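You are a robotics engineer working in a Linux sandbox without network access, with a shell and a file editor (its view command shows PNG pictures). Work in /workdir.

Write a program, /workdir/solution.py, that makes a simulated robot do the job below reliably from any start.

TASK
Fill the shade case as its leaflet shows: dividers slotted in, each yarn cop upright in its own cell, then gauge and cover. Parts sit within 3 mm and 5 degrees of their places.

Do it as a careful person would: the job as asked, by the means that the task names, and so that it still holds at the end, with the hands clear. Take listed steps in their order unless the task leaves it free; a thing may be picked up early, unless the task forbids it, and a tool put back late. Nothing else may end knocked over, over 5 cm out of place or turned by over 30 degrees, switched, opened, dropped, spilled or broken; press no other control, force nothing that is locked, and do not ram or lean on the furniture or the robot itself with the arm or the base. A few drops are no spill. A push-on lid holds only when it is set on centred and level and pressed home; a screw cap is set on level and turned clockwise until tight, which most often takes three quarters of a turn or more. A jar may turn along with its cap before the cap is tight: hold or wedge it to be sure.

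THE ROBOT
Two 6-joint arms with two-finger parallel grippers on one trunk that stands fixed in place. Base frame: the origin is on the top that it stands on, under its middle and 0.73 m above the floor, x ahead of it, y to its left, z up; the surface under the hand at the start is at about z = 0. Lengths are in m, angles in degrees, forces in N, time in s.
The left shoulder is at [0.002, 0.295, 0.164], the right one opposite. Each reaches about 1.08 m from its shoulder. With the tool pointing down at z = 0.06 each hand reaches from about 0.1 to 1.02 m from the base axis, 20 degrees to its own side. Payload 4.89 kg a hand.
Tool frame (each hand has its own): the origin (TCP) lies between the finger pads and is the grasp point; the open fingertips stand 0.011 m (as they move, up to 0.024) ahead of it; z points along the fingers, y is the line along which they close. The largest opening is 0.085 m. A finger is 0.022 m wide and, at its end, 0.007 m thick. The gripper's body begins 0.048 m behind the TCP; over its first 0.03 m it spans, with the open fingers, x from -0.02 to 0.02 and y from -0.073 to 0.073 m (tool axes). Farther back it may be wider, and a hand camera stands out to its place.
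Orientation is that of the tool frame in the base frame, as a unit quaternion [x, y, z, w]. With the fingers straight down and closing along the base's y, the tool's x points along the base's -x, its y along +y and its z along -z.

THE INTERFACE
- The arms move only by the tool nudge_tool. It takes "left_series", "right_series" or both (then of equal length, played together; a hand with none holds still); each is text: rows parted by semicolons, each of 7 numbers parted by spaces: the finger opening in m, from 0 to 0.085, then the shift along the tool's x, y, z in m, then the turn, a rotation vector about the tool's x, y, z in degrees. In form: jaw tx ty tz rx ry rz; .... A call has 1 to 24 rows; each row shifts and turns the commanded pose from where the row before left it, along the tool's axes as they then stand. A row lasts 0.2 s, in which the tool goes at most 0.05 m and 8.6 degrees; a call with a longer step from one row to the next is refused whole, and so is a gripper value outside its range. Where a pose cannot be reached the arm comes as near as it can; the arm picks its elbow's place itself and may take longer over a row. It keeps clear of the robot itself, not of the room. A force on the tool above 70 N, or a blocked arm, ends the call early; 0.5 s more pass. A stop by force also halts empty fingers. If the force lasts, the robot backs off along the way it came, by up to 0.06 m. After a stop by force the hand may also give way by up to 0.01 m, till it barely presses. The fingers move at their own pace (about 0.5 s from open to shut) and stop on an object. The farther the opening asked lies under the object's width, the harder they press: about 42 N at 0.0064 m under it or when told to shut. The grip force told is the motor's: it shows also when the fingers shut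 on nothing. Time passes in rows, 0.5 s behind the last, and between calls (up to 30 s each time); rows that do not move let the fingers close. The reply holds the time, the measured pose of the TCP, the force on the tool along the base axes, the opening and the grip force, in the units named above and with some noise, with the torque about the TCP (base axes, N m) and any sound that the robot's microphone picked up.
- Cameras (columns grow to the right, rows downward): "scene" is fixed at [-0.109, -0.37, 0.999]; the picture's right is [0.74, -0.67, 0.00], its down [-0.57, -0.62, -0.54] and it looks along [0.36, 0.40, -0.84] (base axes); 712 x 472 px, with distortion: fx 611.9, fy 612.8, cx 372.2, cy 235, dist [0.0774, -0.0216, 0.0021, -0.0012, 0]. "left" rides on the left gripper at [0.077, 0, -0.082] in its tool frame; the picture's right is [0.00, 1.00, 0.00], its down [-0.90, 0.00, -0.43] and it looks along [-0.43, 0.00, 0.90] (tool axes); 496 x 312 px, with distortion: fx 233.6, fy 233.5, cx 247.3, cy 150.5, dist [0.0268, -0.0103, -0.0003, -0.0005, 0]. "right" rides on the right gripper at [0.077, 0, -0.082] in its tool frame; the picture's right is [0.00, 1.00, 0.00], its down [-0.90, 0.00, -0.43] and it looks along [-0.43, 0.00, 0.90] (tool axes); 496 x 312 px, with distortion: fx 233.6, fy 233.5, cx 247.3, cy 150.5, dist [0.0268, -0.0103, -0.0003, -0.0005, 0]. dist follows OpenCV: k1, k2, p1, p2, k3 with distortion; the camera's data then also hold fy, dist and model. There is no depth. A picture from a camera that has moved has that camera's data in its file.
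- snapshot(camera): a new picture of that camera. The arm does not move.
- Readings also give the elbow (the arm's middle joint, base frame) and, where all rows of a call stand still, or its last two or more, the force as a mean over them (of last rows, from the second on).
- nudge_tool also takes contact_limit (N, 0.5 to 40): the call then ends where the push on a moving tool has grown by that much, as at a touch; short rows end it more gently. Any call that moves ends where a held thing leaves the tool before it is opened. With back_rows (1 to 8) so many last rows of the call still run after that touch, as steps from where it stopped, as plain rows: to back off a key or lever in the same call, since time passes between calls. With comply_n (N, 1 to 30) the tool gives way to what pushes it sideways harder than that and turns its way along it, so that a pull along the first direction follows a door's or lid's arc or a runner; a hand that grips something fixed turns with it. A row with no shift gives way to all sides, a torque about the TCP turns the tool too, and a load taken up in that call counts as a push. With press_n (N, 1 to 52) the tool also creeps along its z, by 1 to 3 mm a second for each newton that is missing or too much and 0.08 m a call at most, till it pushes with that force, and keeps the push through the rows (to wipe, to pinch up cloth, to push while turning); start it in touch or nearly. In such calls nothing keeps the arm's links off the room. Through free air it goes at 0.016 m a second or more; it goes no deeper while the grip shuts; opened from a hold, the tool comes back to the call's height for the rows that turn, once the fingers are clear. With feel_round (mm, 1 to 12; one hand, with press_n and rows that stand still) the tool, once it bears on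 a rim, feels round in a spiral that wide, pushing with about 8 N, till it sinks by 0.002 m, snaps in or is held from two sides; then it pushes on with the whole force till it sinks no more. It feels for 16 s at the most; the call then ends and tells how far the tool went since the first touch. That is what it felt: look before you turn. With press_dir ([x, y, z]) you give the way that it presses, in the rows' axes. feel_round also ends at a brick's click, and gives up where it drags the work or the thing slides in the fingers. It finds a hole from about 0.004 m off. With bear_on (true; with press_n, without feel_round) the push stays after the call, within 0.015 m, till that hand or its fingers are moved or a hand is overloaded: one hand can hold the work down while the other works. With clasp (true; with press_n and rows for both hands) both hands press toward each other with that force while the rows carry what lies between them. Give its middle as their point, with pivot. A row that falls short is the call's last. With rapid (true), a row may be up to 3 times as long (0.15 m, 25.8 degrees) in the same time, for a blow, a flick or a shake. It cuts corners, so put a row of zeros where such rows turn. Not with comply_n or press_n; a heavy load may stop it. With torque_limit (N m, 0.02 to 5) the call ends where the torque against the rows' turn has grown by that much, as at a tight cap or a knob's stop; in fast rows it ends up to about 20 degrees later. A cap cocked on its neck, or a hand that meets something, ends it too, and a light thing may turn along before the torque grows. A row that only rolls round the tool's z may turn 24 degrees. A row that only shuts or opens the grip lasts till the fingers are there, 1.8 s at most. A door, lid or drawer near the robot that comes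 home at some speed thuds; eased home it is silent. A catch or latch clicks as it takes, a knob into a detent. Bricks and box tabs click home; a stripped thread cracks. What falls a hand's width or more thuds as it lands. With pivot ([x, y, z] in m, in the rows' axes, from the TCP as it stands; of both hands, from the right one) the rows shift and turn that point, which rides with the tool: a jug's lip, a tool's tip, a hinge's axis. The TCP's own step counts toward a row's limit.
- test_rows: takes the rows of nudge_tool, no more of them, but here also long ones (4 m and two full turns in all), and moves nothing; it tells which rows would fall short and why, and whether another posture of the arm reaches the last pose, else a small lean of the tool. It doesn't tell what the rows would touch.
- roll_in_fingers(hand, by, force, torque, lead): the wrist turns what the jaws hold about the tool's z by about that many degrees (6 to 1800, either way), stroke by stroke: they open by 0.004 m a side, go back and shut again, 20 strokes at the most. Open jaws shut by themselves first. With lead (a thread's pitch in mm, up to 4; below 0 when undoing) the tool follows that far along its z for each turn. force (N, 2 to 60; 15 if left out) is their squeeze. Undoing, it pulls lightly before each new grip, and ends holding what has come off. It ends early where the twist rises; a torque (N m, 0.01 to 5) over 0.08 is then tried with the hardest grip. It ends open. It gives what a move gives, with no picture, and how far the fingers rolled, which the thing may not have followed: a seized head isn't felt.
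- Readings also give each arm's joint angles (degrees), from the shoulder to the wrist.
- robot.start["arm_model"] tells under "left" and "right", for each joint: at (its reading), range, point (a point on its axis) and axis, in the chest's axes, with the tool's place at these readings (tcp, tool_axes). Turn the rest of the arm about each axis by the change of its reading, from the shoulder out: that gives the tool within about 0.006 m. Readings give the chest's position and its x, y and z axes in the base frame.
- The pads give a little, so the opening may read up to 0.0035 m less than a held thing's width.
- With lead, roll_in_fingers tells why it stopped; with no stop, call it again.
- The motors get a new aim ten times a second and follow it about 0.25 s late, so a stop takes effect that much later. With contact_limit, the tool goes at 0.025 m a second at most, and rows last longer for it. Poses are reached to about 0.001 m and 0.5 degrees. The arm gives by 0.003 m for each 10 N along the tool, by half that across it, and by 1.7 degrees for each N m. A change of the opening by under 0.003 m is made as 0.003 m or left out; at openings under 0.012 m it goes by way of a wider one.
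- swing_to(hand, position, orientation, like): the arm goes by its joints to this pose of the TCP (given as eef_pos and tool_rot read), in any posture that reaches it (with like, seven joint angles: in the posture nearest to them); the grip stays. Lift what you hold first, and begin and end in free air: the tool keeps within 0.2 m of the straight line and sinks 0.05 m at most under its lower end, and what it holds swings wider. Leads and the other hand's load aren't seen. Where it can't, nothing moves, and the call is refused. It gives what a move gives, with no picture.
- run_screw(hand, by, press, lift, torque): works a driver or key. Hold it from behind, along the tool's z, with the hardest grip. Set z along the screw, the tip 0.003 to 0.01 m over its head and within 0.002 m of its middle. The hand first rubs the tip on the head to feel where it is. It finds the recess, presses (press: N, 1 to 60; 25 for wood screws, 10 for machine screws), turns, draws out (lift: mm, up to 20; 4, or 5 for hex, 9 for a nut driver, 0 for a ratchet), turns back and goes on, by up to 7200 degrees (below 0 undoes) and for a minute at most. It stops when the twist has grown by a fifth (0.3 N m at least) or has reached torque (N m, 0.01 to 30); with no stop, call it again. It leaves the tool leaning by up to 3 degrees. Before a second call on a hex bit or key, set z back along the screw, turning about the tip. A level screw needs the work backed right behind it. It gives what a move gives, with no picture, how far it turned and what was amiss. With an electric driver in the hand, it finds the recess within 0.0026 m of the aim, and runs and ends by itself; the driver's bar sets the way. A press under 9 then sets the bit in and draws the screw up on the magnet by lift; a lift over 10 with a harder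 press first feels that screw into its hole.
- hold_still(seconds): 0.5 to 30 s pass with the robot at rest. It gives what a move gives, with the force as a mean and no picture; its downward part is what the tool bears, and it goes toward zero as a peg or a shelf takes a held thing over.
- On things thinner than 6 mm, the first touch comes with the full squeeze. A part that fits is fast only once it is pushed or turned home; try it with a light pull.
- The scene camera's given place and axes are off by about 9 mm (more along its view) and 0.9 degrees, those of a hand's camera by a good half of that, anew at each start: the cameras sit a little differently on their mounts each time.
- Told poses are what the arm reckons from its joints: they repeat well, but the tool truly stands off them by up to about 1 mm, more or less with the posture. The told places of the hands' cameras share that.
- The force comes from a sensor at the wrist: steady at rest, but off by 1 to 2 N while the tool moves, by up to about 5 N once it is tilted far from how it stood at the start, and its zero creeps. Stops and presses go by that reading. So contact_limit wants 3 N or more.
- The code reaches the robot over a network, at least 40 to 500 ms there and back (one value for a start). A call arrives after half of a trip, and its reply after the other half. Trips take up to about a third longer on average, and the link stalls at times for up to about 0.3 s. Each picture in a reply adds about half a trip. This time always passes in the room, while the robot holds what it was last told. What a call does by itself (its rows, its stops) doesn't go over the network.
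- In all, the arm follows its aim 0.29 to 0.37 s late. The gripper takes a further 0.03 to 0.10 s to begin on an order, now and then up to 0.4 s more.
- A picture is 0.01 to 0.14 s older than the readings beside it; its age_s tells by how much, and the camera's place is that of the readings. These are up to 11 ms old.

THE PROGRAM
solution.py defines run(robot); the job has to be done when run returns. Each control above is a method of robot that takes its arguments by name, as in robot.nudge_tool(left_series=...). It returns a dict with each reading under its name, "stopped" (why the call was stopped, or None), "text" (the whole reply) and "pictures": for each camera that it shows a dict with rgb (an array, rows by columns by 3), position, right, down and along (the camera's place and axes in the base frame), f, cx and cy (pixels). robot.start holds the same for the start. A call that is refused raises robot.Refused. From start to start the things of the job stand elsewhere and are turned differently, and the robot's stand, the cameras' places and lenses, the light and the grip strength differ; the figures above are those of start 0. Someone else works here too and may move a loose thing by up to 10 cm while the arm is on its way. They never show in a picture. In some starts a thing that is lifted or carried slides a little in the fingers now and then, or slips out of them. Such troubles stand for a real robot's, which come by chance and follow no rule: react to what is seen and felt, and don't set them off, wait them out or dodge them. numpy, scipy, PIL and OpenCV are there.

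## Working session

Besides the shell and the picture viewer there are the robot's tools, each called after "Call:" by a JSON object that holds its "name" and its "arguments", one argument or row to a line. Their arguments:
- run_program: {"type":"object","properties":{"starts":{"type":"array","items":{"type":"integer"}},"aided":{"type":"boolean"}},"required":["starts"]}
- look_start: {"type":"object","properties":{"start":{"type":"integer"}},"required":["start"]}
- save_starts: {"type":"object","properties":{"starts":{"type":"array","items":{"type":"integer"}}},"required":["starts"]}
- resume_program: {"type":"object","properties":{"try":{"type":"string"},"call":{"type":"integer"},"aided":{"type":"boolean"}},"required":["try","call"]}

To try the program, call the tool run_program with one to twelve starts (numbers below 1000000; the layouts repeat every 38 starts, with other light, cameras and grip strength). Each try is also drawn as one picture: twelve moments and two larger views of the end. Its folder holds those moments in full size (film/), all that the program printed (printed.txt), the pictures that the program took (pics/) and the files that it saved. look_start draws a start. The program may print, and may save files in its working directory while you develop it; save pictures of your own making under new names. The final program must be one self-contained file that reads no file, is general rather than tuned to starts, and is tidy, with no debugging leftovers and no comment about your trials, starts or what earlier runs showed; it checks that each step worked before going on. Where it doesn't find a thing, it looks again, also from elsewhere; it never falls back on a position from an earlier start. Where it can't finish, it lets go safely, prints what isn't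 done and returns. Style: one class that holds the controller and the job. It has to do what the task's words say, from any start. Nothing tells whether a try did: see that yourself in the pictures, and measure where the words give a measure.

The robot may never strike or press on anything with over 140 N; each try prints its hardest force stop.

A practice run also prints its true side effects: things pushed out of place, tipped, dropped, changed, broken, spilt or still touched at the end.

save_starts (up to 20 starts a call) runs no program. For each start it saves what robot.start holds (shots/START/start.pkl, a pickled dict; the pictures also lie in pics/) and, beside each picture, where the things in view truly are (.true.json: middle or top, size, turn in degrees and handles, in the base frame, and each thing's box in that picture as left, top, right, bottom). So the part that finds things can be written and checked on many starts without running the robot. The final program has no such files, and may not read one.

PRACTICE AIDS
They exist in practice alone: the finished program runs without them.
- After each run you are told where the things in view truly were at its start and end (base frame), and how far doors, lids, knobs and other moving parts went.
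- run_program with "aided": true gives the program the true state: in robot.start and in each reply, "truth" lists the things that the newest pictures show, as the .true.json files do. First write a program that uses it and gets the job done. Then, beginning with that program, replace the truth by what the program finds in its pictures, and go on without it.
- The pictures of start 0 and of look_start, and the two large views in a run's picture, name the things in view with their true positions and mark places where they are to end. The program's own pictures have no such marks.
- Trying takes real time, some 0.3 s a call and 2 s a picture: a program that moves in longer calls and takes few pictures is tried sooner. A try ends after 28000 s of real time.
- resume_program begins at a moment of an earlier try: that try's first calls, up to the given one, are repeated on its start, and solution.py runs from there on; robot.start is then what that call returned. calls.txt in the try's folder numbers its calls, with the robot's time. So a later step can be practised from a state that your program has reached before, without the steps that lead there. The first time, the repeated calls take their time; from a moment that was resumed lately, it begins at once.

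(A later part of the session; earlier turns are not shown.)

Call:
{"name": "run_program", "arguments": {
  "starts": [1,3,7,8,10,11,13,15,16,17,28,33],
  "aided": true
}}

```text
start 1: the program ran to its end; ended at 1219 s after 535 calls; force stops 0; side effects: none; picture: runs/022_start1/film.png
truly, at the start (base frame, m): long divider middle [0.225, 0.32, 0.026], turned -90.0 degrees; long divider middle [0.275, 0.32, 0.026], turned -90.0 degrees; short divider middle [0.42, -0.12, 0.026], turned 0.0 degrees; short divider middle [0.42, -0.16, 0.026], turned 0.0 degrees; short divider middle [0.42, -0.2, 0.026], turned 0.0 degrees; red yarn cop middle [0.208, -0.449, 0.018], turned 176.0 degrees; pink yarn cop middle [0.194, -0.108, 0.044], turned 149.0 degrees; orange yarn cop middle [0.286, -0.258, 0.044], turned 82.0 degrees; yellow yarn cop middle [0.434, -0.271, 0.044], turned -90.0 degrees; green yarn cop middle [0.122, -0.18, 0.018], turned -94.0 degrees; teal yarn cop middle [0.321, -0.442, 0.018], turned -180.0 degrees; blue yarn cop middle [0.257, -0.338, 0.044], turned 41.0 degrees; purple yarn cop middle [0.391, -0.453, 0.018], turned 2.0 degrees; white yarn cop middle [0.504, -0.273, 0.044], turned -14.0 degrees; grey yarn cop middle [0.382, -0.272, 0.044], turned -78.0 degrees; brown yarn cop middle [0.264, -0.177, 0.044], turned 16.0 degrees
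truly, at the end (base frame, m): long divider middle [0.379, 0.039, 0.032], turned -90.0 degrees; long divider middle [0.329, 0.039, 0.032], turned -90.0 degrees; short divider middle [0.354, 0.039, 0.032], turned 0.0 degrees; short divider middle [0.354, -0.01, 0.032], turned 0.0 degrees; short divider middle [0.354, 0.09, 0.032], turned 0.0 degrees; red yarn cop middle [0.208, -0.449, 0.018], turned 176.0 degrees; pink yarn cop middle [0.194, -0.108, 0.044], turned 149.0 degrees; orange yarn cop middle [0.286, -0.258, 0.044], turned 82.0 degrees; yellow yarn cop middle [0.434, -0.271, 0.044], turned -90.0 degrees; green yarn cop middle [0.122, -0.18, 0.018], turned -94.0 degrees; teal yarn cop middle [0.321, -0.442, 0.018], turned -180.0 degrees; blue yarn cop middle [0.257, -0.338, 0.044], turned 41.0 degrees; purple yarn cop middle [0.391, -0.453, 0.018], turned 2.0 degrees; white yarn cop middle [0.504, -0.273, 0.044], turned -14.0 degrees; grey yarn cop middle [0.382, -0.272, 0.044], turned -78.0 degrees; brown yarn cop middle [0.264, -0.177, 0.044], turned 16.0 degrees
Stopped: the red cop would not stay in its place.
Not done: red cop, pink cop, orange cop, yellow cop, green cop, teal cop, blue cop, purple cop, white cop, grey cop, brown cop, black cop, gauge, cover.

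start 3: the program ran to its end; ended at 2179 s after 972 calls; force stops 0; side effects: none; picture: runs/022_start3/film.png
truly, at the start (base frame, m): long divider middle [0.225, 0.32, 0.026], turned -90.0 degrees; long divider middle [0.275, 0.32, 0.026], turned -90.0 degrees; short divider middle [0.42, -0.12, 0.026], turned 0.0 degrees; short divider middle [0.42, -0.16, 0.026], turned 0.0 degrees; short divider middle [0.42, -0.2, 0.026], turned 0.0 degrees; red yarn cop middle [0.459, -0.45, 0.018], turned -1.0 degrees; orange yarn cop middle [0.53, -0.16, 0.044], turned -176.0 degrees; yellow yarn cop middle [0.317, -0.443, 0.018], turned -2.0 degrees; green yarn cop middle [0.537, -0.272, 0.044], turned 175.0 degrees; teal yarn cop middle [0.328, -0.275, 0.044], turned -113.0 degrees; blue yarn cop middle [0.187, -0.128, 0.044], turned 0.0 degrees; white yarn cop middle [0.467, -0.284, 0.044], turned 176.0 degrees; grey yarn cop middle [0.294, -0.192, 0.044], turned 26.0 degrees; brown yarn cop middle [0.238, -0.28, 0.044], turned -133.0 degrees; black yarn cop middle [0.221, -0.445, 0.018], turned 178.0 degrees; brass wraps gauge middle [0.33, 0.34, 0.032], turned -90.0 degrees
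truly, at the end (base frame, m): long divider middle [0.33, 0.04, 0.032], turned -90.0 degrees; long divider middle [0.38, 0.04, 0.032], turned -90.0 degrees; short divider middle [0.354, 0.04, 0.032], turned 0.0 degrees; short divider middle [0.354, 0.09, 0.032], turned 0.0 degrees; short divider middle [0.354, -0.01, 0.032], turned 0.0 degrees; red yarn cop middle [0.406, 0.116, 0.052], turned -47.0 degrees; pink yarn cop middle [0.406, 0.065, 0.052], turned -79.0 degrees; orange yarn cop middle [0.406, 0.015, 0.052], turned -152.0 degrees; yellow yarn cop middle [0.405, -0.035, 0.052], turned -131.0 degrees; green yarn cop middle [0.353, 0.115, 0.052], turned -174.0 degrees; teal yarn cop middle [0.354, 0.064, 0.052], turned -15.0 degrees; blue yarn cop middle [0.354, 0.014, 0.052], turned -113.0 degrees; purple yarn cop middle [0.355, -0.035, 0.052], turned 117.0 degrees; white yarn cop middle [0.306, 0.114, 0.052], turned 174.0 degrees; grey yarn cop middle [0.306, 0.065, 0.052], turned 66.0 degrees; brown yarn cop middle [0.305, 0.016, 0.052], turned -120.0 degrees
The case is filled and covered.

start 7: the program ran to its end; ended at 1325 s after 727 calls; force stops 0; side effects: none; picture: runs/022_start7/film.png
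truly, at the start (base frame, m): long divider middle [0.225, 0.32, 0.026], turned -90.0 degrees; long divider middle [0.275, 0.32, 0.026], turned -90.0 degrees; short divider middle [0.42, -0.12, 0.026], turned 0.0 degrees; short divider middle [0.42, -0.16, 0.026], turned 0.0 degrees; short divider middle [0.42, -0.2, 0.026], turned 0.0 degrees; red yarn cop middle [0.283, -0.307, 0.044], turned 36.0 degrees; pink yarn cop middle [0.125, -0.07, 0.018], turned 86.0 degrees; orange yarn cop middle [0.297, -0.155, 0.044], turned -50.0 degrees; yellow yarn cop middle [0.129, -0.201, 0.018], turned 87.0 degrees; green yarn cop middle [0.426, -0.361, 0.044], turned -84.0 degrees; teal yarn cop middle [0.305, -0.389, 0.044], turned 12.0 degrees; blue yarn cop middle [0.554, -0.219, 0.044], turned -95.0 degrees; purple yarn cop middle [0.207, -0.345, 0.044], turned 142.0 degrees; white yarn cop middle [0.547, -0.284, 0.044], turned 36.0 degrees; grey yarn cop middle [0.5, -0.006, 0.044], turned 147.0 degrees; brown yarn cop middle [0.374, -0.307, 0.044], turned 85.0 degrees
truly, at the end (base frame, m): long divider middle [0.329, 0.039, 0.032], turned -90.0 degrees; long divider middle [0.379, 0.039, 0.032], turned -90.0 degrees; short divider middle [0.354, 0.039, 0.032], turned 0.0 degrees; short divider middle [0.354, 0.089, 0.032], turned 0.0 degrees; short divider middle [0.354, -0.011, 0.032], turned 0.0 degrees; red yarn cop middle [0.405, 0.114, 0.052], turned 73.0 degrees; pink yarn cop middle [0.406, 0.065, 0.052], turned -25.0 degrees; orange yarn cop middle [0.405, 0.014, 0.052], turned -67.0 degrees; yellow yarn cop middle [0.405, -0.036, 0.052], turned -122.0 degrees; green yarn cop middle [0.356, 0.114, 0.052], turned -37.0 degrees; teal yarn cop middle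 [0.354, 0.064, 0.052], turned 66.0 degrees; blue yarn cop middle [0.354, 0.014, 0.052], turned -89.0 degrees; purple yarn cop middle [0.355, -0.036, 0.052], turned -43.0 degrees; white yarn cop middle [0.306, 0.113, 0.052], turned 145.0 degrees; grey yarn cop middle [0.305, 0.065, 0.052], turned 148.0 degrees; brown yarn cop middle [0.305, 0.014, 0.052], turned 175.0 degrees
The case is filled and covered.

start 8: the program ran to its end; ended at 1257 s after 686 calls; force stops 0; side effects: none; picture: runs/022_start8/film.png
truly, at the start (base frame, m): long divider middle [0.225, 0.37, 0.026], turned -90.0 degrees; long divider middle [0.275, 0.37, 0.026], turned -90.0 degrees; short divider middle [0.42, -0.07, 0.026], turned 0.0 degrees; short divider middle [0.42, -0.11, 0.026], turned 0.0 degrees; short divider middle [0.42, -0.15, 0.026], turned 0.0 degrees; red yarn cop middle [0.296, -0.242, 0.044], turned 140.0 degrees; pink yarn cop middle [0.187, -0.06, 0.044], turned -147.0 degrees; orange yarn cop middle [0.132, 0.086, 0.018], turned -89.0 degrees; yellow yarn cop middle [0.273, -0.398, 0.018], turned -1.0 degrees; green yarn cop middle [0.361, -0.277, 0.044], turned 144.0 degrees; teal yarn cop middle [0.5, -0.312, 0.044], turned 113.0 degrees; blue yarn cop middle [0.495, -0.194, 0.044], turned 58.0 degrees; purple yarn cop middle [0.355, -0.396, 0.018], turned 2.0 degrees; white yarn cop middle [0.434, -0.289, 0.044], turned -90.0 degrees; grey yarn cop middle [0.255, -0.062, 0.044], turned -173.0 degrees; brown yarn cop middle [0.42, -0.2, 0.044], turned 17.0 degrees
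truly, at the end (base frame, m): long divider middle [0.329, 0.09, 0.032], turned -90.0 degrees; long divider middle [0.379, 0.09, 0.032], turned -90.0 degrees; short divider middle [0.354, 0.09, 0.032], turned 0.0 degrees; short divider middle [0.354, 0.04, 0.032], turned 0.0 degrees; short divider middle [0.354, 0.14, 0.032], turned 0.0 degrees; red yarn cop middle [0.404, 0.164, 0.052], turned 170.0 degrees; pink yarn cop middle [0.403, 0.115, 0.052], turned 89.0 degrees; orange yarn cop middle [0.403, 0.065, 0.052], turned -154.0 degrees; yellow yarn cop middle [0.404, 0.015, 0.052], turned -169.0 degrees; green yarn cop middle [0.354, 0.165, 0.052], turned -148.0 degrees; teal yarn cop middle [0.354, 0.114, 0.052], turned -143.0 degrees; blue yarn cop middle [0.354, 0.064, 0.052], turned 85.0 degrees; purple yarn cop middle [0.355, 0.016, 0.052], turned -87.0 degrees; white yarn cop middle [0.305, 0.166, 0.052], turned -51.0 degrees; grey yarn cop middle [0.304, 0.116, 0.052], turned 103.0 degrees; brown yarn cop middle [0.305, 0.065, 0.052], turned 95.0 degrees
The case is filled and covered.

start 10: the program ran to its end; ended at 1526 s after 683 calls; force stops 0; side effects: none; picture: runs/022_start10/film.png
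truly, at the start (base frame, m): long divider middle [0.225, 0.32, 0.026], turned -90.0 degrees; long divider middle [0.275, 0.32, 0.026], turned -90.0 degrees; short divider middle [0.42, -0.12, 0.026], turned 0.0 degrees; short divider middle [0.42, -0.16, 0.026], turned 0.0 degrees; short divider middle [0.42, -0.2, 0.026], turned 0.0 degrees; red yarn cop middle [0.507, -0.366, 0.044], turned -40.0 degrees; pink yarn cop middle [0.443, -0.361, 0.044], turned -120.0 degrees; orange yarn cop middle [0.251, -0.333, 0.044], turned 78.0 degrees; yellow yarn cop middle [0.315, -0.331, 0.044], turned -150.0 degrees; green yarn cop middle [0.248, -0.448, 0.018], turned -4.0 degrees; teal yarn cop middle [0.482, -0.243, 0.044], turned 33.0 degrees; blue yarn cop middle [0.125, -0.227, 0.018], turned 95.0 degrees; purple yarn cop middle [0.418, -0.265, 0.044], turned -46.0 degrees; white yarn cop middle [0.549, -0.221, 0.044], turned -96.0 degrees; grey yarn cop middle [0.517, 0.094, 0.044], turned -106.0 degrees; brown yarn cop middle [0.186, -0.147, 0.044], turned 40.0 degrees
truly, at the end (base frame, m): long divider middle [0.329, 0.039, 0.032], turned -90.0 degrees; long divider middle [0.379, 0.04, 0.032], turned -90.0 degrees; short divider middle [0.354, -0.01, 0.032], turned 0.0 degrees; short divider middle [0.354, 0.04, 0.032], turned 0.0 degrees; short divider middle [0.354, 0.09, 0.032], turned 0.0 degrees; red yarn cop middle [0.405, 0.114, 0.052], turned 28.0 degrees; pink yarn cop middle [0.404, 0.065, 0.052], turned -95.0 degrees; orange yarn cop middle [0.404, 0.015, 0.052], turned -20.0 degrees; yellow yarn cop middle [0.404, -0.034, 0.052], turned -109.0 degrees; green yarn cop middle [0.353, 0.115, 0.052], turned 102.0 degrees; teal yarn cop middle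 [0.354, 0.065, 0.052], turned 92.0 degrees; blue yarn cop middle [0.355, 0.016, 0.052], turned -102.0 degrees; purple yarn cop middle [0.354, -0.035, 0.052], turned -14.0 degrees; white yarn cop middle [0.306, 0.114, 0.052], turned -69.0 degrees; grey yarn cop middle [0.304, 0.065, 0.052], turned -84.0 degrees; brown yarn cop middle [0.305, 0.016, 0.052], turned 29.0 degrees
The case is filled and covered.

start 11: the program ran to its end; ended at 1353 s after 749 calls; force stops 0; side effects: none; picture: runs/022_start11/film.png
truly, at the start (base frame, m): long divider middle [0.225, 0.27, 0.026], turned -90.0 degrees; long divider middle [0.275, 0.27, 0.026], turned -90.0 degrees; short divider middle [0.42, -0.17, 0.026], turned 0.0 degrees; short divider middle [0.42, -0.21, 0.026], turned 0.0 degrees; short divider middle [0.42, -0.25, 0.026], turned 0.0 degrees; red yarn cop middle [0.402, -0.498, 0.018], turned 178.0 degrees; pink yarn cop middle [0.292, -0.257, 0.044], turned 75.0 degrees; orange yarn cop middle [0.497, -0.392, 0.044], turned 41.0 degrees; yellow yarn cop middle [0.217, -0.246, 0.044], turned 19.0 degrees; green yarn cop middle [0.228, -0.496, 0.018], turned 179.0 degrees; teal yarn cop middle [0.133, -0.066, 0.018], turned -91.0 degrees; blue yarn cop middle [0.519, -0.285, 0.044], turned 3.0 degrees; purple yarn cop middle [0.323, -0.346, 0.044], turned 145.0 degrees; white yarn cop middle [0.514, -0.113, 0.044], turned -99.0 degrees; grey yarn cop middle [0.124, -0.177, 0.018], turned -94.0 degrees; brown yarn cop middle [0.209, -0.384, 0.044], turned -36.0 degrees
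truly, at the end (base frame, m): long divider middle [0.329, -0.011, 0.032], turned -90.0 degrees; long divider middle [0.379, -0.011, 0.032], turned -90.0 degrees; short divider middle [0.354, 0.04, 0.032], turned 0.0 degrees; short divider middle [0.354, -0.01, 0.032], turned 0.0 degrees; short divider middle [0.354, -0.061, 0.032], turned 0.0 degrees; red yarn cop middle [0.404, 0.065, 0.052], turned -103.0 degrees; pink yarn cop middle [0.404, 0.014, 0.052], turned 135.0 degrees; orange yarn cop middle [0.404, -0.036, 0.052], turned 115.0 degrees; yellow yarn cop middle [0.405, -0.085, 0.052], turned 37.0 degrees; green yarn cop middle [0.356, 0.065, 0.052], turned -73.0 degrees; teal yarn cop middle [0.355, 0.015, 0.052], turned 132.0 degrees; blue yarn cop middle [0.356, -0.036, 0.052], turned 53.0 degrees; purple yarn cop middle [0.356, -0.085, 0.052], turned -144.0 degrees; white yarn cop middle [0.305, 0.066, 0.052], turned -95.0 degrees; grey yarn cop middle [0.305, 0.014, 0.052], turned 123.0 degrees; brown yarn cop middle [0.305, -0.035, 0.052], turned -42.0 degrees
The case is filled and covered.

start 13: the program ran to its end; ended at 1845 s after 885 calls; force stops 0; side effects: none; picture: runs/022_start13/film.png
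truly, at the start (base frame, m): long divider middle [0.175, 0.22, 0.026], turned -90.0 degrees; long divider middle [0.225, 0.22, 0.026], turned -90.0 degrees; short divider middle [0.371, -0.22, 0.026], turned 0.0 degrees; short divider middle [0.371, -0.26, 0.026], turned 0.0 degrees; short divider middle [0.371, -0.3, 0.026], turned 0.0 degrees; red yarn cop middle [0.265, -0.536, 0.018], turned 0.0 degrees; pink yarn cop middle [0.141, 0.035, 0.044], turned 171.0 degrees; orange yarn cop middle [0.464, -0.547, 0.018], turned 3.0 degrees; yellow yarn cop middle [0.464, -0.397, 0.044], turned 136.0 degrees; green yarn cop middle [0.24, -0.413, 0.044], turned -159.0 degrees; teal yarn cop middle [0.253, -0.289, 0.044], turned -32.0 degrees; purple yarn cop middle [0.072, -0.118, 0.018], turned -85.0 degrees; white yarn cop middle [0.404, -0.412, 0.044], turned 87.0 degrees; grey yarn cop middle [0.157, -0.029, 0.044], turned 104.0 degrees; brown yarn cop middle [0.175, -0.375, 0.044], turned 29.0 degrees; brass wraps gauge middle [0.28, 0.24, 0.032], turned -90.0 degrees
truly, at the end (base frame, m): long divider middle [0.281, -0.06, 0.032], turned -90.0 degrees; long divider middle [0.33, -0.059, 0.032], turned -90.0 degrees; short divider middle [0.305, -0.01, 0.032], turned 0.0 degrees; short divider middle [0.305, -0.06, 0.032], turned 0.0 degrees; short divider middle [0.305, -0.11, 0.032], turned 0.0 degrees; red yarn cop middle [0.355, 0.015, 0.052], turned -146.0 degrees; pink yarn cop middle [0.355, -0.036, 0.052], turned 119.0 degrees; orange yarn cop middle [0.355, -0.084, 0.052], turned 108.0 degrees; yellow yarn cop middle [0.356, -0.135, 0.052], turned -150.0 degrees; green yarn cop middle [0.305, 0.015, 0.052], turned -71.0 degrees; teal yarn cop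 middle [0.305, -0.036, 0.052], turned 47.0 degrees; blue yarn cop middle [0.306, -0.086, 0.052], turned 78.0 degrees; purple yarn cop middle [0.306, -0.135, 0.052], turned -146.0 degrees; white yarn cop middle [0.255, 0.015, 0.052], turned -173.0 degrees; grey yarn cop middle [0.254, -0.035, 0.052], turned 82.0 degrees; brown yarn cop middle [0.256, -0.085, 0.052], turned 179.0 degrees
The case is filled and covered.

start 15: the program ran to its end; ended at 441 s after 173 calls; force stops 0; side effects: none; picture: runs/022_start15/film.png
truly, at the start (base frame, m): long divider middle [0.225, 0.37, 0.026], turned -90.0 degrees; long divider middle [0.275, 0.37, 0.026], turned -90.0 degrees; short divider middle [0.42, -0.07, 0.026], turned 0.0 degrees; short divider middle [0.42, -0.11, 0.026], turned 0.0 degrees; short divider middle [0.42, -0.15, 0.026], turned 0.0 degrees; red yarn cop middle [0.266, -0.234, 0.044], turned -60.0 degrees; pink yarn cop middle [0.215, 0.012, 0.044], turned 174.0 degrees; orange yarn cop middle [0.211, 0.15, 0.044], turned -53.0 degrees; yellow yarn cop middle [0.495, -0.018, 0.044], turned -78.0 degrees; green yarn cop middle [0.125, -0.121, 0.018], turned 93.0 degrees; teal yarn cop middle [0.126, -0.226, 0.018], turned -92.0 degrees; blue yarn cop middle [0.484, -0.219, 0.044], turned 2.0 degrees; purple yarn cop middle [0.501, -0.308, 0.044], turned 137.0 degrees; white yarn cop middle [0.13, -0.176, 0.018], turned 90.0 degrees; grey yarn cop middle [0.262, -0.125, 0.044], turned 34.0 degrees; brown yarn cop middle [0.352, -0.337, 0.044], turned 22.0 degrees
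truly, at the end (base frame, m): long divider middle [0.225, 0.37, 0.026], turned -90.0 degrees; long divider middle [0.312, 0.34, 0.019], turned -89.0 degrees; short divider middle [0.42, -0.07, 0.026], turned 0.0 degrees; short divider middle [0.42, -0.11, 0.026], turned 0.0 degrees; short divider middle [0.42, -0.15, 0.026], turned 0.0 degrees; red yarn cop middle [0.266, -0.234, 0.044], turned -60.0 degrees; pink yarn cop middle [0.215, 0.012, 0.044], turned 174.0 degrees; orange yarn cop middle [0.211, 0.15, 0.044], turned -53.0 degrees; yellow yarn cop middle [0.495, -0.018, 0.044], turned -78.0 degrees; green yarn cop middle [0.125, -0.121, 0.018], turned 93.0 degrees; teal yarn cop middle [0.126, -0.226, 0.018], turned -92.0 degrees; blue yarn cop middle [0.484, -0.219, 0.044], turned 2.0 degrees; purple yarn cop middle [0.501, -0.308, 0.044], turned 137.0 degrees; white yarn cop middle [0.13, -0.176, 0.018], turned 90.0 degrees; grey yarn cop middle [0.262, -0.125, 0.044], turned 34.0 degrees; brown yarn cop middle [0.352, -0.337, 0.044], turned 22.0 degrees
Stopped: not found: back long divider.
Not done: back long divider, front long divider, left short divider, middle short divider, right short divider, red cop, pink cop, orange cop, yellow cop, green cop, teal cop, blue cop, purple cop, white cop, grey cop, brown cop, black cop, gauge, cover.

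start 16: the program ran to its end; ended at 1428 s after 709 calls; force stops 0; side effects: none; picture: runs/022_start16/film.png
truly, at the start (base frame, m): long divider middle [0.225, 0.37, 0.026], turned -90.0 degrees; long divider middle [0.275, 0.37, 0.026], turned -90.0 degrees; short divider middle [0.42, -0.07, 0.026], turned 0.0 degrees; short divider middle [0.42, -0.11, 0.026], turned 0.0 degrees; short divider middle [0.42, -0.15, 0.026], turned 0.0 degrees; red yarn cop middle [0.302, -0.312, 0.044], turned 81.0 degrees; pink yarn cop middle [0.123, -0.184, 0.018], turned -90.0 degrees; orange yarn cop middle [0.376, -0.233, 0.044], turned 60.0 degrees; yellow yarn cop middle [0.498, -0.229, 0.044], turned 123.0 degrees; green yarn cop middle [0.227, -0.271, 0.044], turned -102.0 degrees; teal yarn cop middle [0.485, 0.003, 0.044], turned -95.0 degrees; blue yarn cop middle [0.133, 0.096, 0.018], turned -89.0 degrees; purple yarn cop middle [0.232, -0.187, 0.044], turned -138.0 degrees; white yarn cop middle [0.217, -0.337, 0.044], turned 59.0 degrees; grey yarn cop middle [0.536, 0.076, 0.044], turned -83.0 degrees; brown yarn cop middle [0.518, -0.297, 0.044], turned 115.0 degrees
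truly, at the end (base frame, m): long divider middle [0.329, 0.09, 0.032], turned -90.0 degrees; long divider middle [0.379, 0.09, 0.032], turned -90.0 degrees; short divider middle [0.354, 0.09, 0.032], turned 0.0 degrees; short divider middle [0.354, 0.04, 0.032], turned 0.0 degrees; short divider middle [0.354, 0.14, 0.032], turned 0.0 degrees; red yarn cop middle [0.405, 0.165, 0.052], turned 123.0 degrees; pink yarn cop middle [0.405, 0.115, 0.052], turned 71.0 degrees; orange yarn cop middle [0.405, 0.066, 0.052], turned 121.0 degrees; yellow yarn cop middle [0.404, 0.015, 0.052], turned 125.0 degrees; green yarn cop middle [0.356, 0.166, 0.052], turned 58.0 degrees; teal yarn cop middle [0.354, 0.116, 0.052], turned -109.0 degrees; blue yarn cop middle [0.354, 0.065, 0.052], turned 80.0 degrees; purple yarn cop middle [0.355, 0.016, 0.052], turned -17.0 degrees; white yarn cop middle [0.306, 0.166, 0.052], turned -148.0 degrees; grey yarn cop middle [0.305, 0.115, 0.052], turned -61.0 degrees; brown yarn cop middle [0.305, 0.065, 0.052], turned 166.0 degrees
The case is filled and covered.

start 17: the program ran to its end; ended at 1701 s after 918 calls; force stops 0; side effects: none; picture: runs/022_start17/film.png
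truly, at the start (base frame, m): long divider middle [0.225, 0.32, 0.026], turned -90.0 degrees; long divider middle [0.275, 0.32, 0.026], turned -90.0 degrees; short divider middle [0.42, -0.12, 0.026], turned 0.0 degrees; short divider middle [0.42, -0.16, 0.026], turned 0.0 degrees; short divider middle [0.42, -0.2, 0.026], turned 0.0 degrees; red yarn cop middle [0.377, -0.438, 0.018], turned -179.0 degrees; pink yarn cop middle [0.189, -0.076, 0.044], turned -72.0 degrees; orange yarn cop middle [0.476, -0.345, 0.044], turned 59.0 degrees; yellow yarn cop middle [0.473, -0.245, 0.044], turned -155.0 degrees; green yarn cop middle [0.304, -0.438, 0.018], turned 179.0 degrees; teal yarn cop middle [0.528, -0.093, 0.044], turned 172.0 degrees; blue yarn cop middle [0.212, -0.442, 0.018], turned 179.0 degrees; purple yarn cop middle [0.508, -0.029, 0.044], turned -38.0 degrees; white yarn cop middle [0.358, -0.306, 0.044], turned 13.0 degrees; grey yarn cop middle [0.137, 0.043, 0.018], turned -91.0 degrees; brown yarn cop middle [0.532, -0.155, 0.044], turned 120.0 degrees
truly, at the end (base frame, m): long divider middle [0.329, 0.04, 0.032], turned -90.0 degrees; long divider middle [0.379, 0.04, 0.032], turned -90.0 degrees; short divider middle [0.354, 0.039, 0.032], turned 0.0 degrees; short divider middle [0.354, 0.09, 0.032], turned 0.0 degrees; short divider middle [0.354, -0.011, 0.032], turned 0.0 degrees; red yarn cop middle [0.405, 0.115, 0.052], turned -124.0 degrees; pink yarn cop middle [0.405, 0.065, 0.052], turned -147.0 degrees; orange yarn cop middle [0.405, 0.015, 0.052], turned 141.0 degrees; yellow yarn cop middle [0.404, -0.036, 0.052], turned -98.0 degrees; green yarn cop middle [0.355, 0.115, 0.052], turned 11.0 degrees; teal yarn cop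 middle [0.356, 0.063, 0.052], turned -126.0 degrees; blue yarn cop middle [0.355, 0.015, 0.052], turned -120.0 degrees; purple yarn cop middle [0.354, -0.035, 0.052], turned -44.0 degrees; white yarn cop middle [0.305, 0.114, 0.052], turned 78.0 degrees; grey yarn cop middle [0.305, 0.065, 0.052], turned 104.0 degrees; brown yarn cop middle [0.304, 0.015, 0.052], turned -179.0 degrees
The case is filled and covered.

start 28: the program ran to its end; ended at 1629 s after 831 calls; force stops 0; side effects: none; picture: runs/022_start28/film.png
truly, at the start (base frame, m): long divider middle [0.225, 0.32, 0.026], turned -90.0 degrees; long divider middle [0.275, 0.32, 0.026], turned -90.0 degrees; short divider middle [0.42, -0.12, 0.026], turned 0.0 degrees; short divider middle [0.42, -0.16, 0.026], turned 0.0 degrees; short divider middle [0.42, -0.2, 0.026], turned 0.0 degrees; red yarn cop middle [0.304, -0.324, 0.044], turned 43.0 degrees; pink yarn cop middle [0.227, -0.26, 0.044], turned 7.0 degrees; yellow yarn cop middle [0.333, -0.25, 0.044], turned -41.0 degrees; green yarn cop middle [0.213, -0.386, 0.044], turned 5.0 degrees; teal yarn cop middle [0.122, -0.175, 0.018], turned 86.0 degrees; blue yarn cop middle [0.19, -0.023, 0.044], turned -141.0 degrees; purple yarn cop middle [0.496, -0.038, 0.044], turned -150.0 degrees; white yarn cop middle [0.534, -0.24, 0.044], turned 99.0 degrees; grey yarn cop middle [0.491, -0.337, 0.044], turned -137.0 degrees; brown yarn cop middle [0.329, -0.446, 0.018], turned 1.0 degrees; black yarn cop middle [0.122, -0.294, 0.018], turned -87.0 degrees
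truly, at the end (base frame, m): long divider middle [0.379, 0.04, 0.032], turned -90.0 degrees; long divider middle [0.329, 0.04, 0.032], turned -90.0 degrees; short divider middle [0.354, 0.04, 0.032], turned 0.0 degrees; short divider middle [0.354, 0.09, 0.032], turned 0.0 degrees; short divider middle [0.354, -0.01, 0.032], turned 0.0 degrees; red yarn cop middle [0.405, 0.115, 0.052], turned 150.0 degrees; pink yarn cop middle [0.404, 0.064, 0.052], turned -23.0 degrees; orange yarn cop middle [0.404, 0.014, 0.052], turned 137.0 degrees; yellow yarn cop middle [0.405, -0.036, 0.052], turned 1.0 degrees; green yarn cop middle [0.355, 0.115, 0.052], turned 151.0 degrees; teal yarn cop middle [0.356, 0.064, 0.052], turned -64.0 degrees; blue yarn cop middle [0.354, 0.015, 0.052], turned -99.0 degrees; purple yarn cop middle [0.354, -0.036, 0.052], turned -138.0 degrees; white yarn cop middle [0.304, 0.114, 0.052], turned 139.0 degrees; grey yarn cop middle [0.305, 0.063, 0.052], turned -105.0 degrees; brown yarn cop middle [0.306, 0.015, 0.052], turned 154.0 degrees
The case is filled and covered.

start 33: the program ran to its end; ended at 1659 s after 781 calls; force stops 0; side effects: none; picture: runs/022_start33/film.png
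truly, at the start (base frame, m): long divider middle [0.225, 0.32, 0.026], turned -90.0 degrees; long divider middle [0.275, 0.32, 0.026], turned -90.0 degrees; short divider middle [0.42, -0.12, 0.026], turned 0.0 degrees; short divider middle [0.42, -0.16, 0.026], turned 0.0 degrees; short divider middle [0.42, -0.2, 0.026], turned 0.0 degrees; red yarn cop middle [0.262, -0.35, 0.044], turned -15.0 degrees; pink yarn cop middle [0.187, -0.325, 0.044], turned 116.0 degrees; orange yarn cop middle [0.129, -0.268, 0.018], turned -90.0 degrees; yellow yarn cop middle [0.508, -0.363, 0.044], turned 8.0 degrees; green yarn cop middle [0.52, -0.265, 0.044], turned 38.0 degrees; teal yarn cop middle [0.336, -0.297, 0.044], turned 73.0 degrees; blue yarn cop middle [0.258, -0.24, 0.044], turned 69.0 degrees; purple yarn cop middle [0.198, 0.03, 0.044], turned 24.0 degrees; white yarn cop middle [0.434, -0.339, 0.044], turned -90.0 degrees; grey yarn cop middle [0.442, -0.272, 0.044], turned 30.0 degrees; brown yarn cop middle [0.369, -0.437, 0.018], turned 180.0 degrees
truly, at the end (base frame, m): long divider middle [0.329, 0.04, 0.032], turned -90.0 degrees; long divider middle [0.379, 0.04, 0.032], turned -90.0 degrees; short divider middle [0.355, 0.09, 0.032], turned 0.0 degrees; short divider middle [0.354, 0.04, 0.032], turned 0.0 degrees; short divider middle [0.354, -0.01, 0.032], turned 0.0 degrees; red yarn cop middle [0.405, 0.115, 0.052], turned -90.0 degrees; pink yarn cop middle [0.405, 0.066, 0.052], turned -88.0 degrees; orange yarn cop middle [0.404, 0.015, 0.052], turned 129.0 degrees; yellow yarn cop middle [0.404, -0.035, 0.052], turned 53.0 degrees; green yarn cop middle [0.355, 0.115, 0.052], turned 78.0 degrees; teal yarn cop middle [0.354, 0.065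, 0.052], turned 154.0 degrees; blue yarn cop middle [0.354, 0.016, 0.052], turned 131.0 degrees; purple yarn cop middle [0.354, -0.035, 0.052], turned -5.0 degrees; white yarn cop middle [0.304, 0.115, 0.052], turned 32.0 degrees; grey yarn cop middle [0.305, 0.064, 0.052], turned 75.0 degrees; brown yarn cop middle [0.305, 0.015, 0.052], turned -25.0 degrees
The case is filled and covered.
```

```bash
cd /workdir; ls; ls dev src; wc -l src/*.py; ls runs | tail -15
```

```text
dev
pics
runs
shots
solution.py
src
start0
dev:
ba.py
base.py
build.sh
cal.pkl
cam.py
casefit.py
crop.py
dg.py
e_quant.py
ed.py
fake.py
g.py
ld.py
m0.pkl
mont.py
o1.py
o2.py
off.py
resume.py
saved.py
selfcol.py
sol_017.py
sv.py
t_bias.py
t_bias2.py
t_blk.py
t_blkcop.py
t_cal.py
t_cal2.py
t_case.py
t_case2.py
t_case3.py
t_case4.py
t_col.py
t_cop.py
t_cop2.py
t_cov.py
t_dir.py
t_ev.py
t_ev2.py
t_fa.py
t_g.py
t_ga.py
t_gv.py
t_hand.py
t_hand2.py
t_hand3.py
t_hand4.py
t_id.py
t_ih.py
t_kit.py
t_kit2.py
t_leaf.py
t_map.py
t_plan.py
t_pr.py
t_prof.py
t_r.py
t_rest.py
t_side.py
t_st.py
t_st2.py
t_tip.py
tail.py
tile.py
v

src:
00_head.py
10_geom.py
20_image.py
30_case.py
35_cops.py
40_kit.py
45_grips.py
50_motion.py
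60_plan.py
70_track.py
80_job.py
   58 src/00_head.py
  196 src/10_geom.py
  196 src/20_image.py
   82 src/30_case.py
  135 src/35_cops.py
  106 src/40_kit.py
   86 src/45_grips.py
  218 src/50_motion.py
  123 src/60_plan.py
  171 src/70_track.py
  320 src/80_job.py
 1691 total
019_start4
020_start4
021_start9
022_start1
022_start10
022_start11
022_start13
022_start15
022_start16
022_start17
022_start28
022_start3
022_start33
022_start7
022_start8
```

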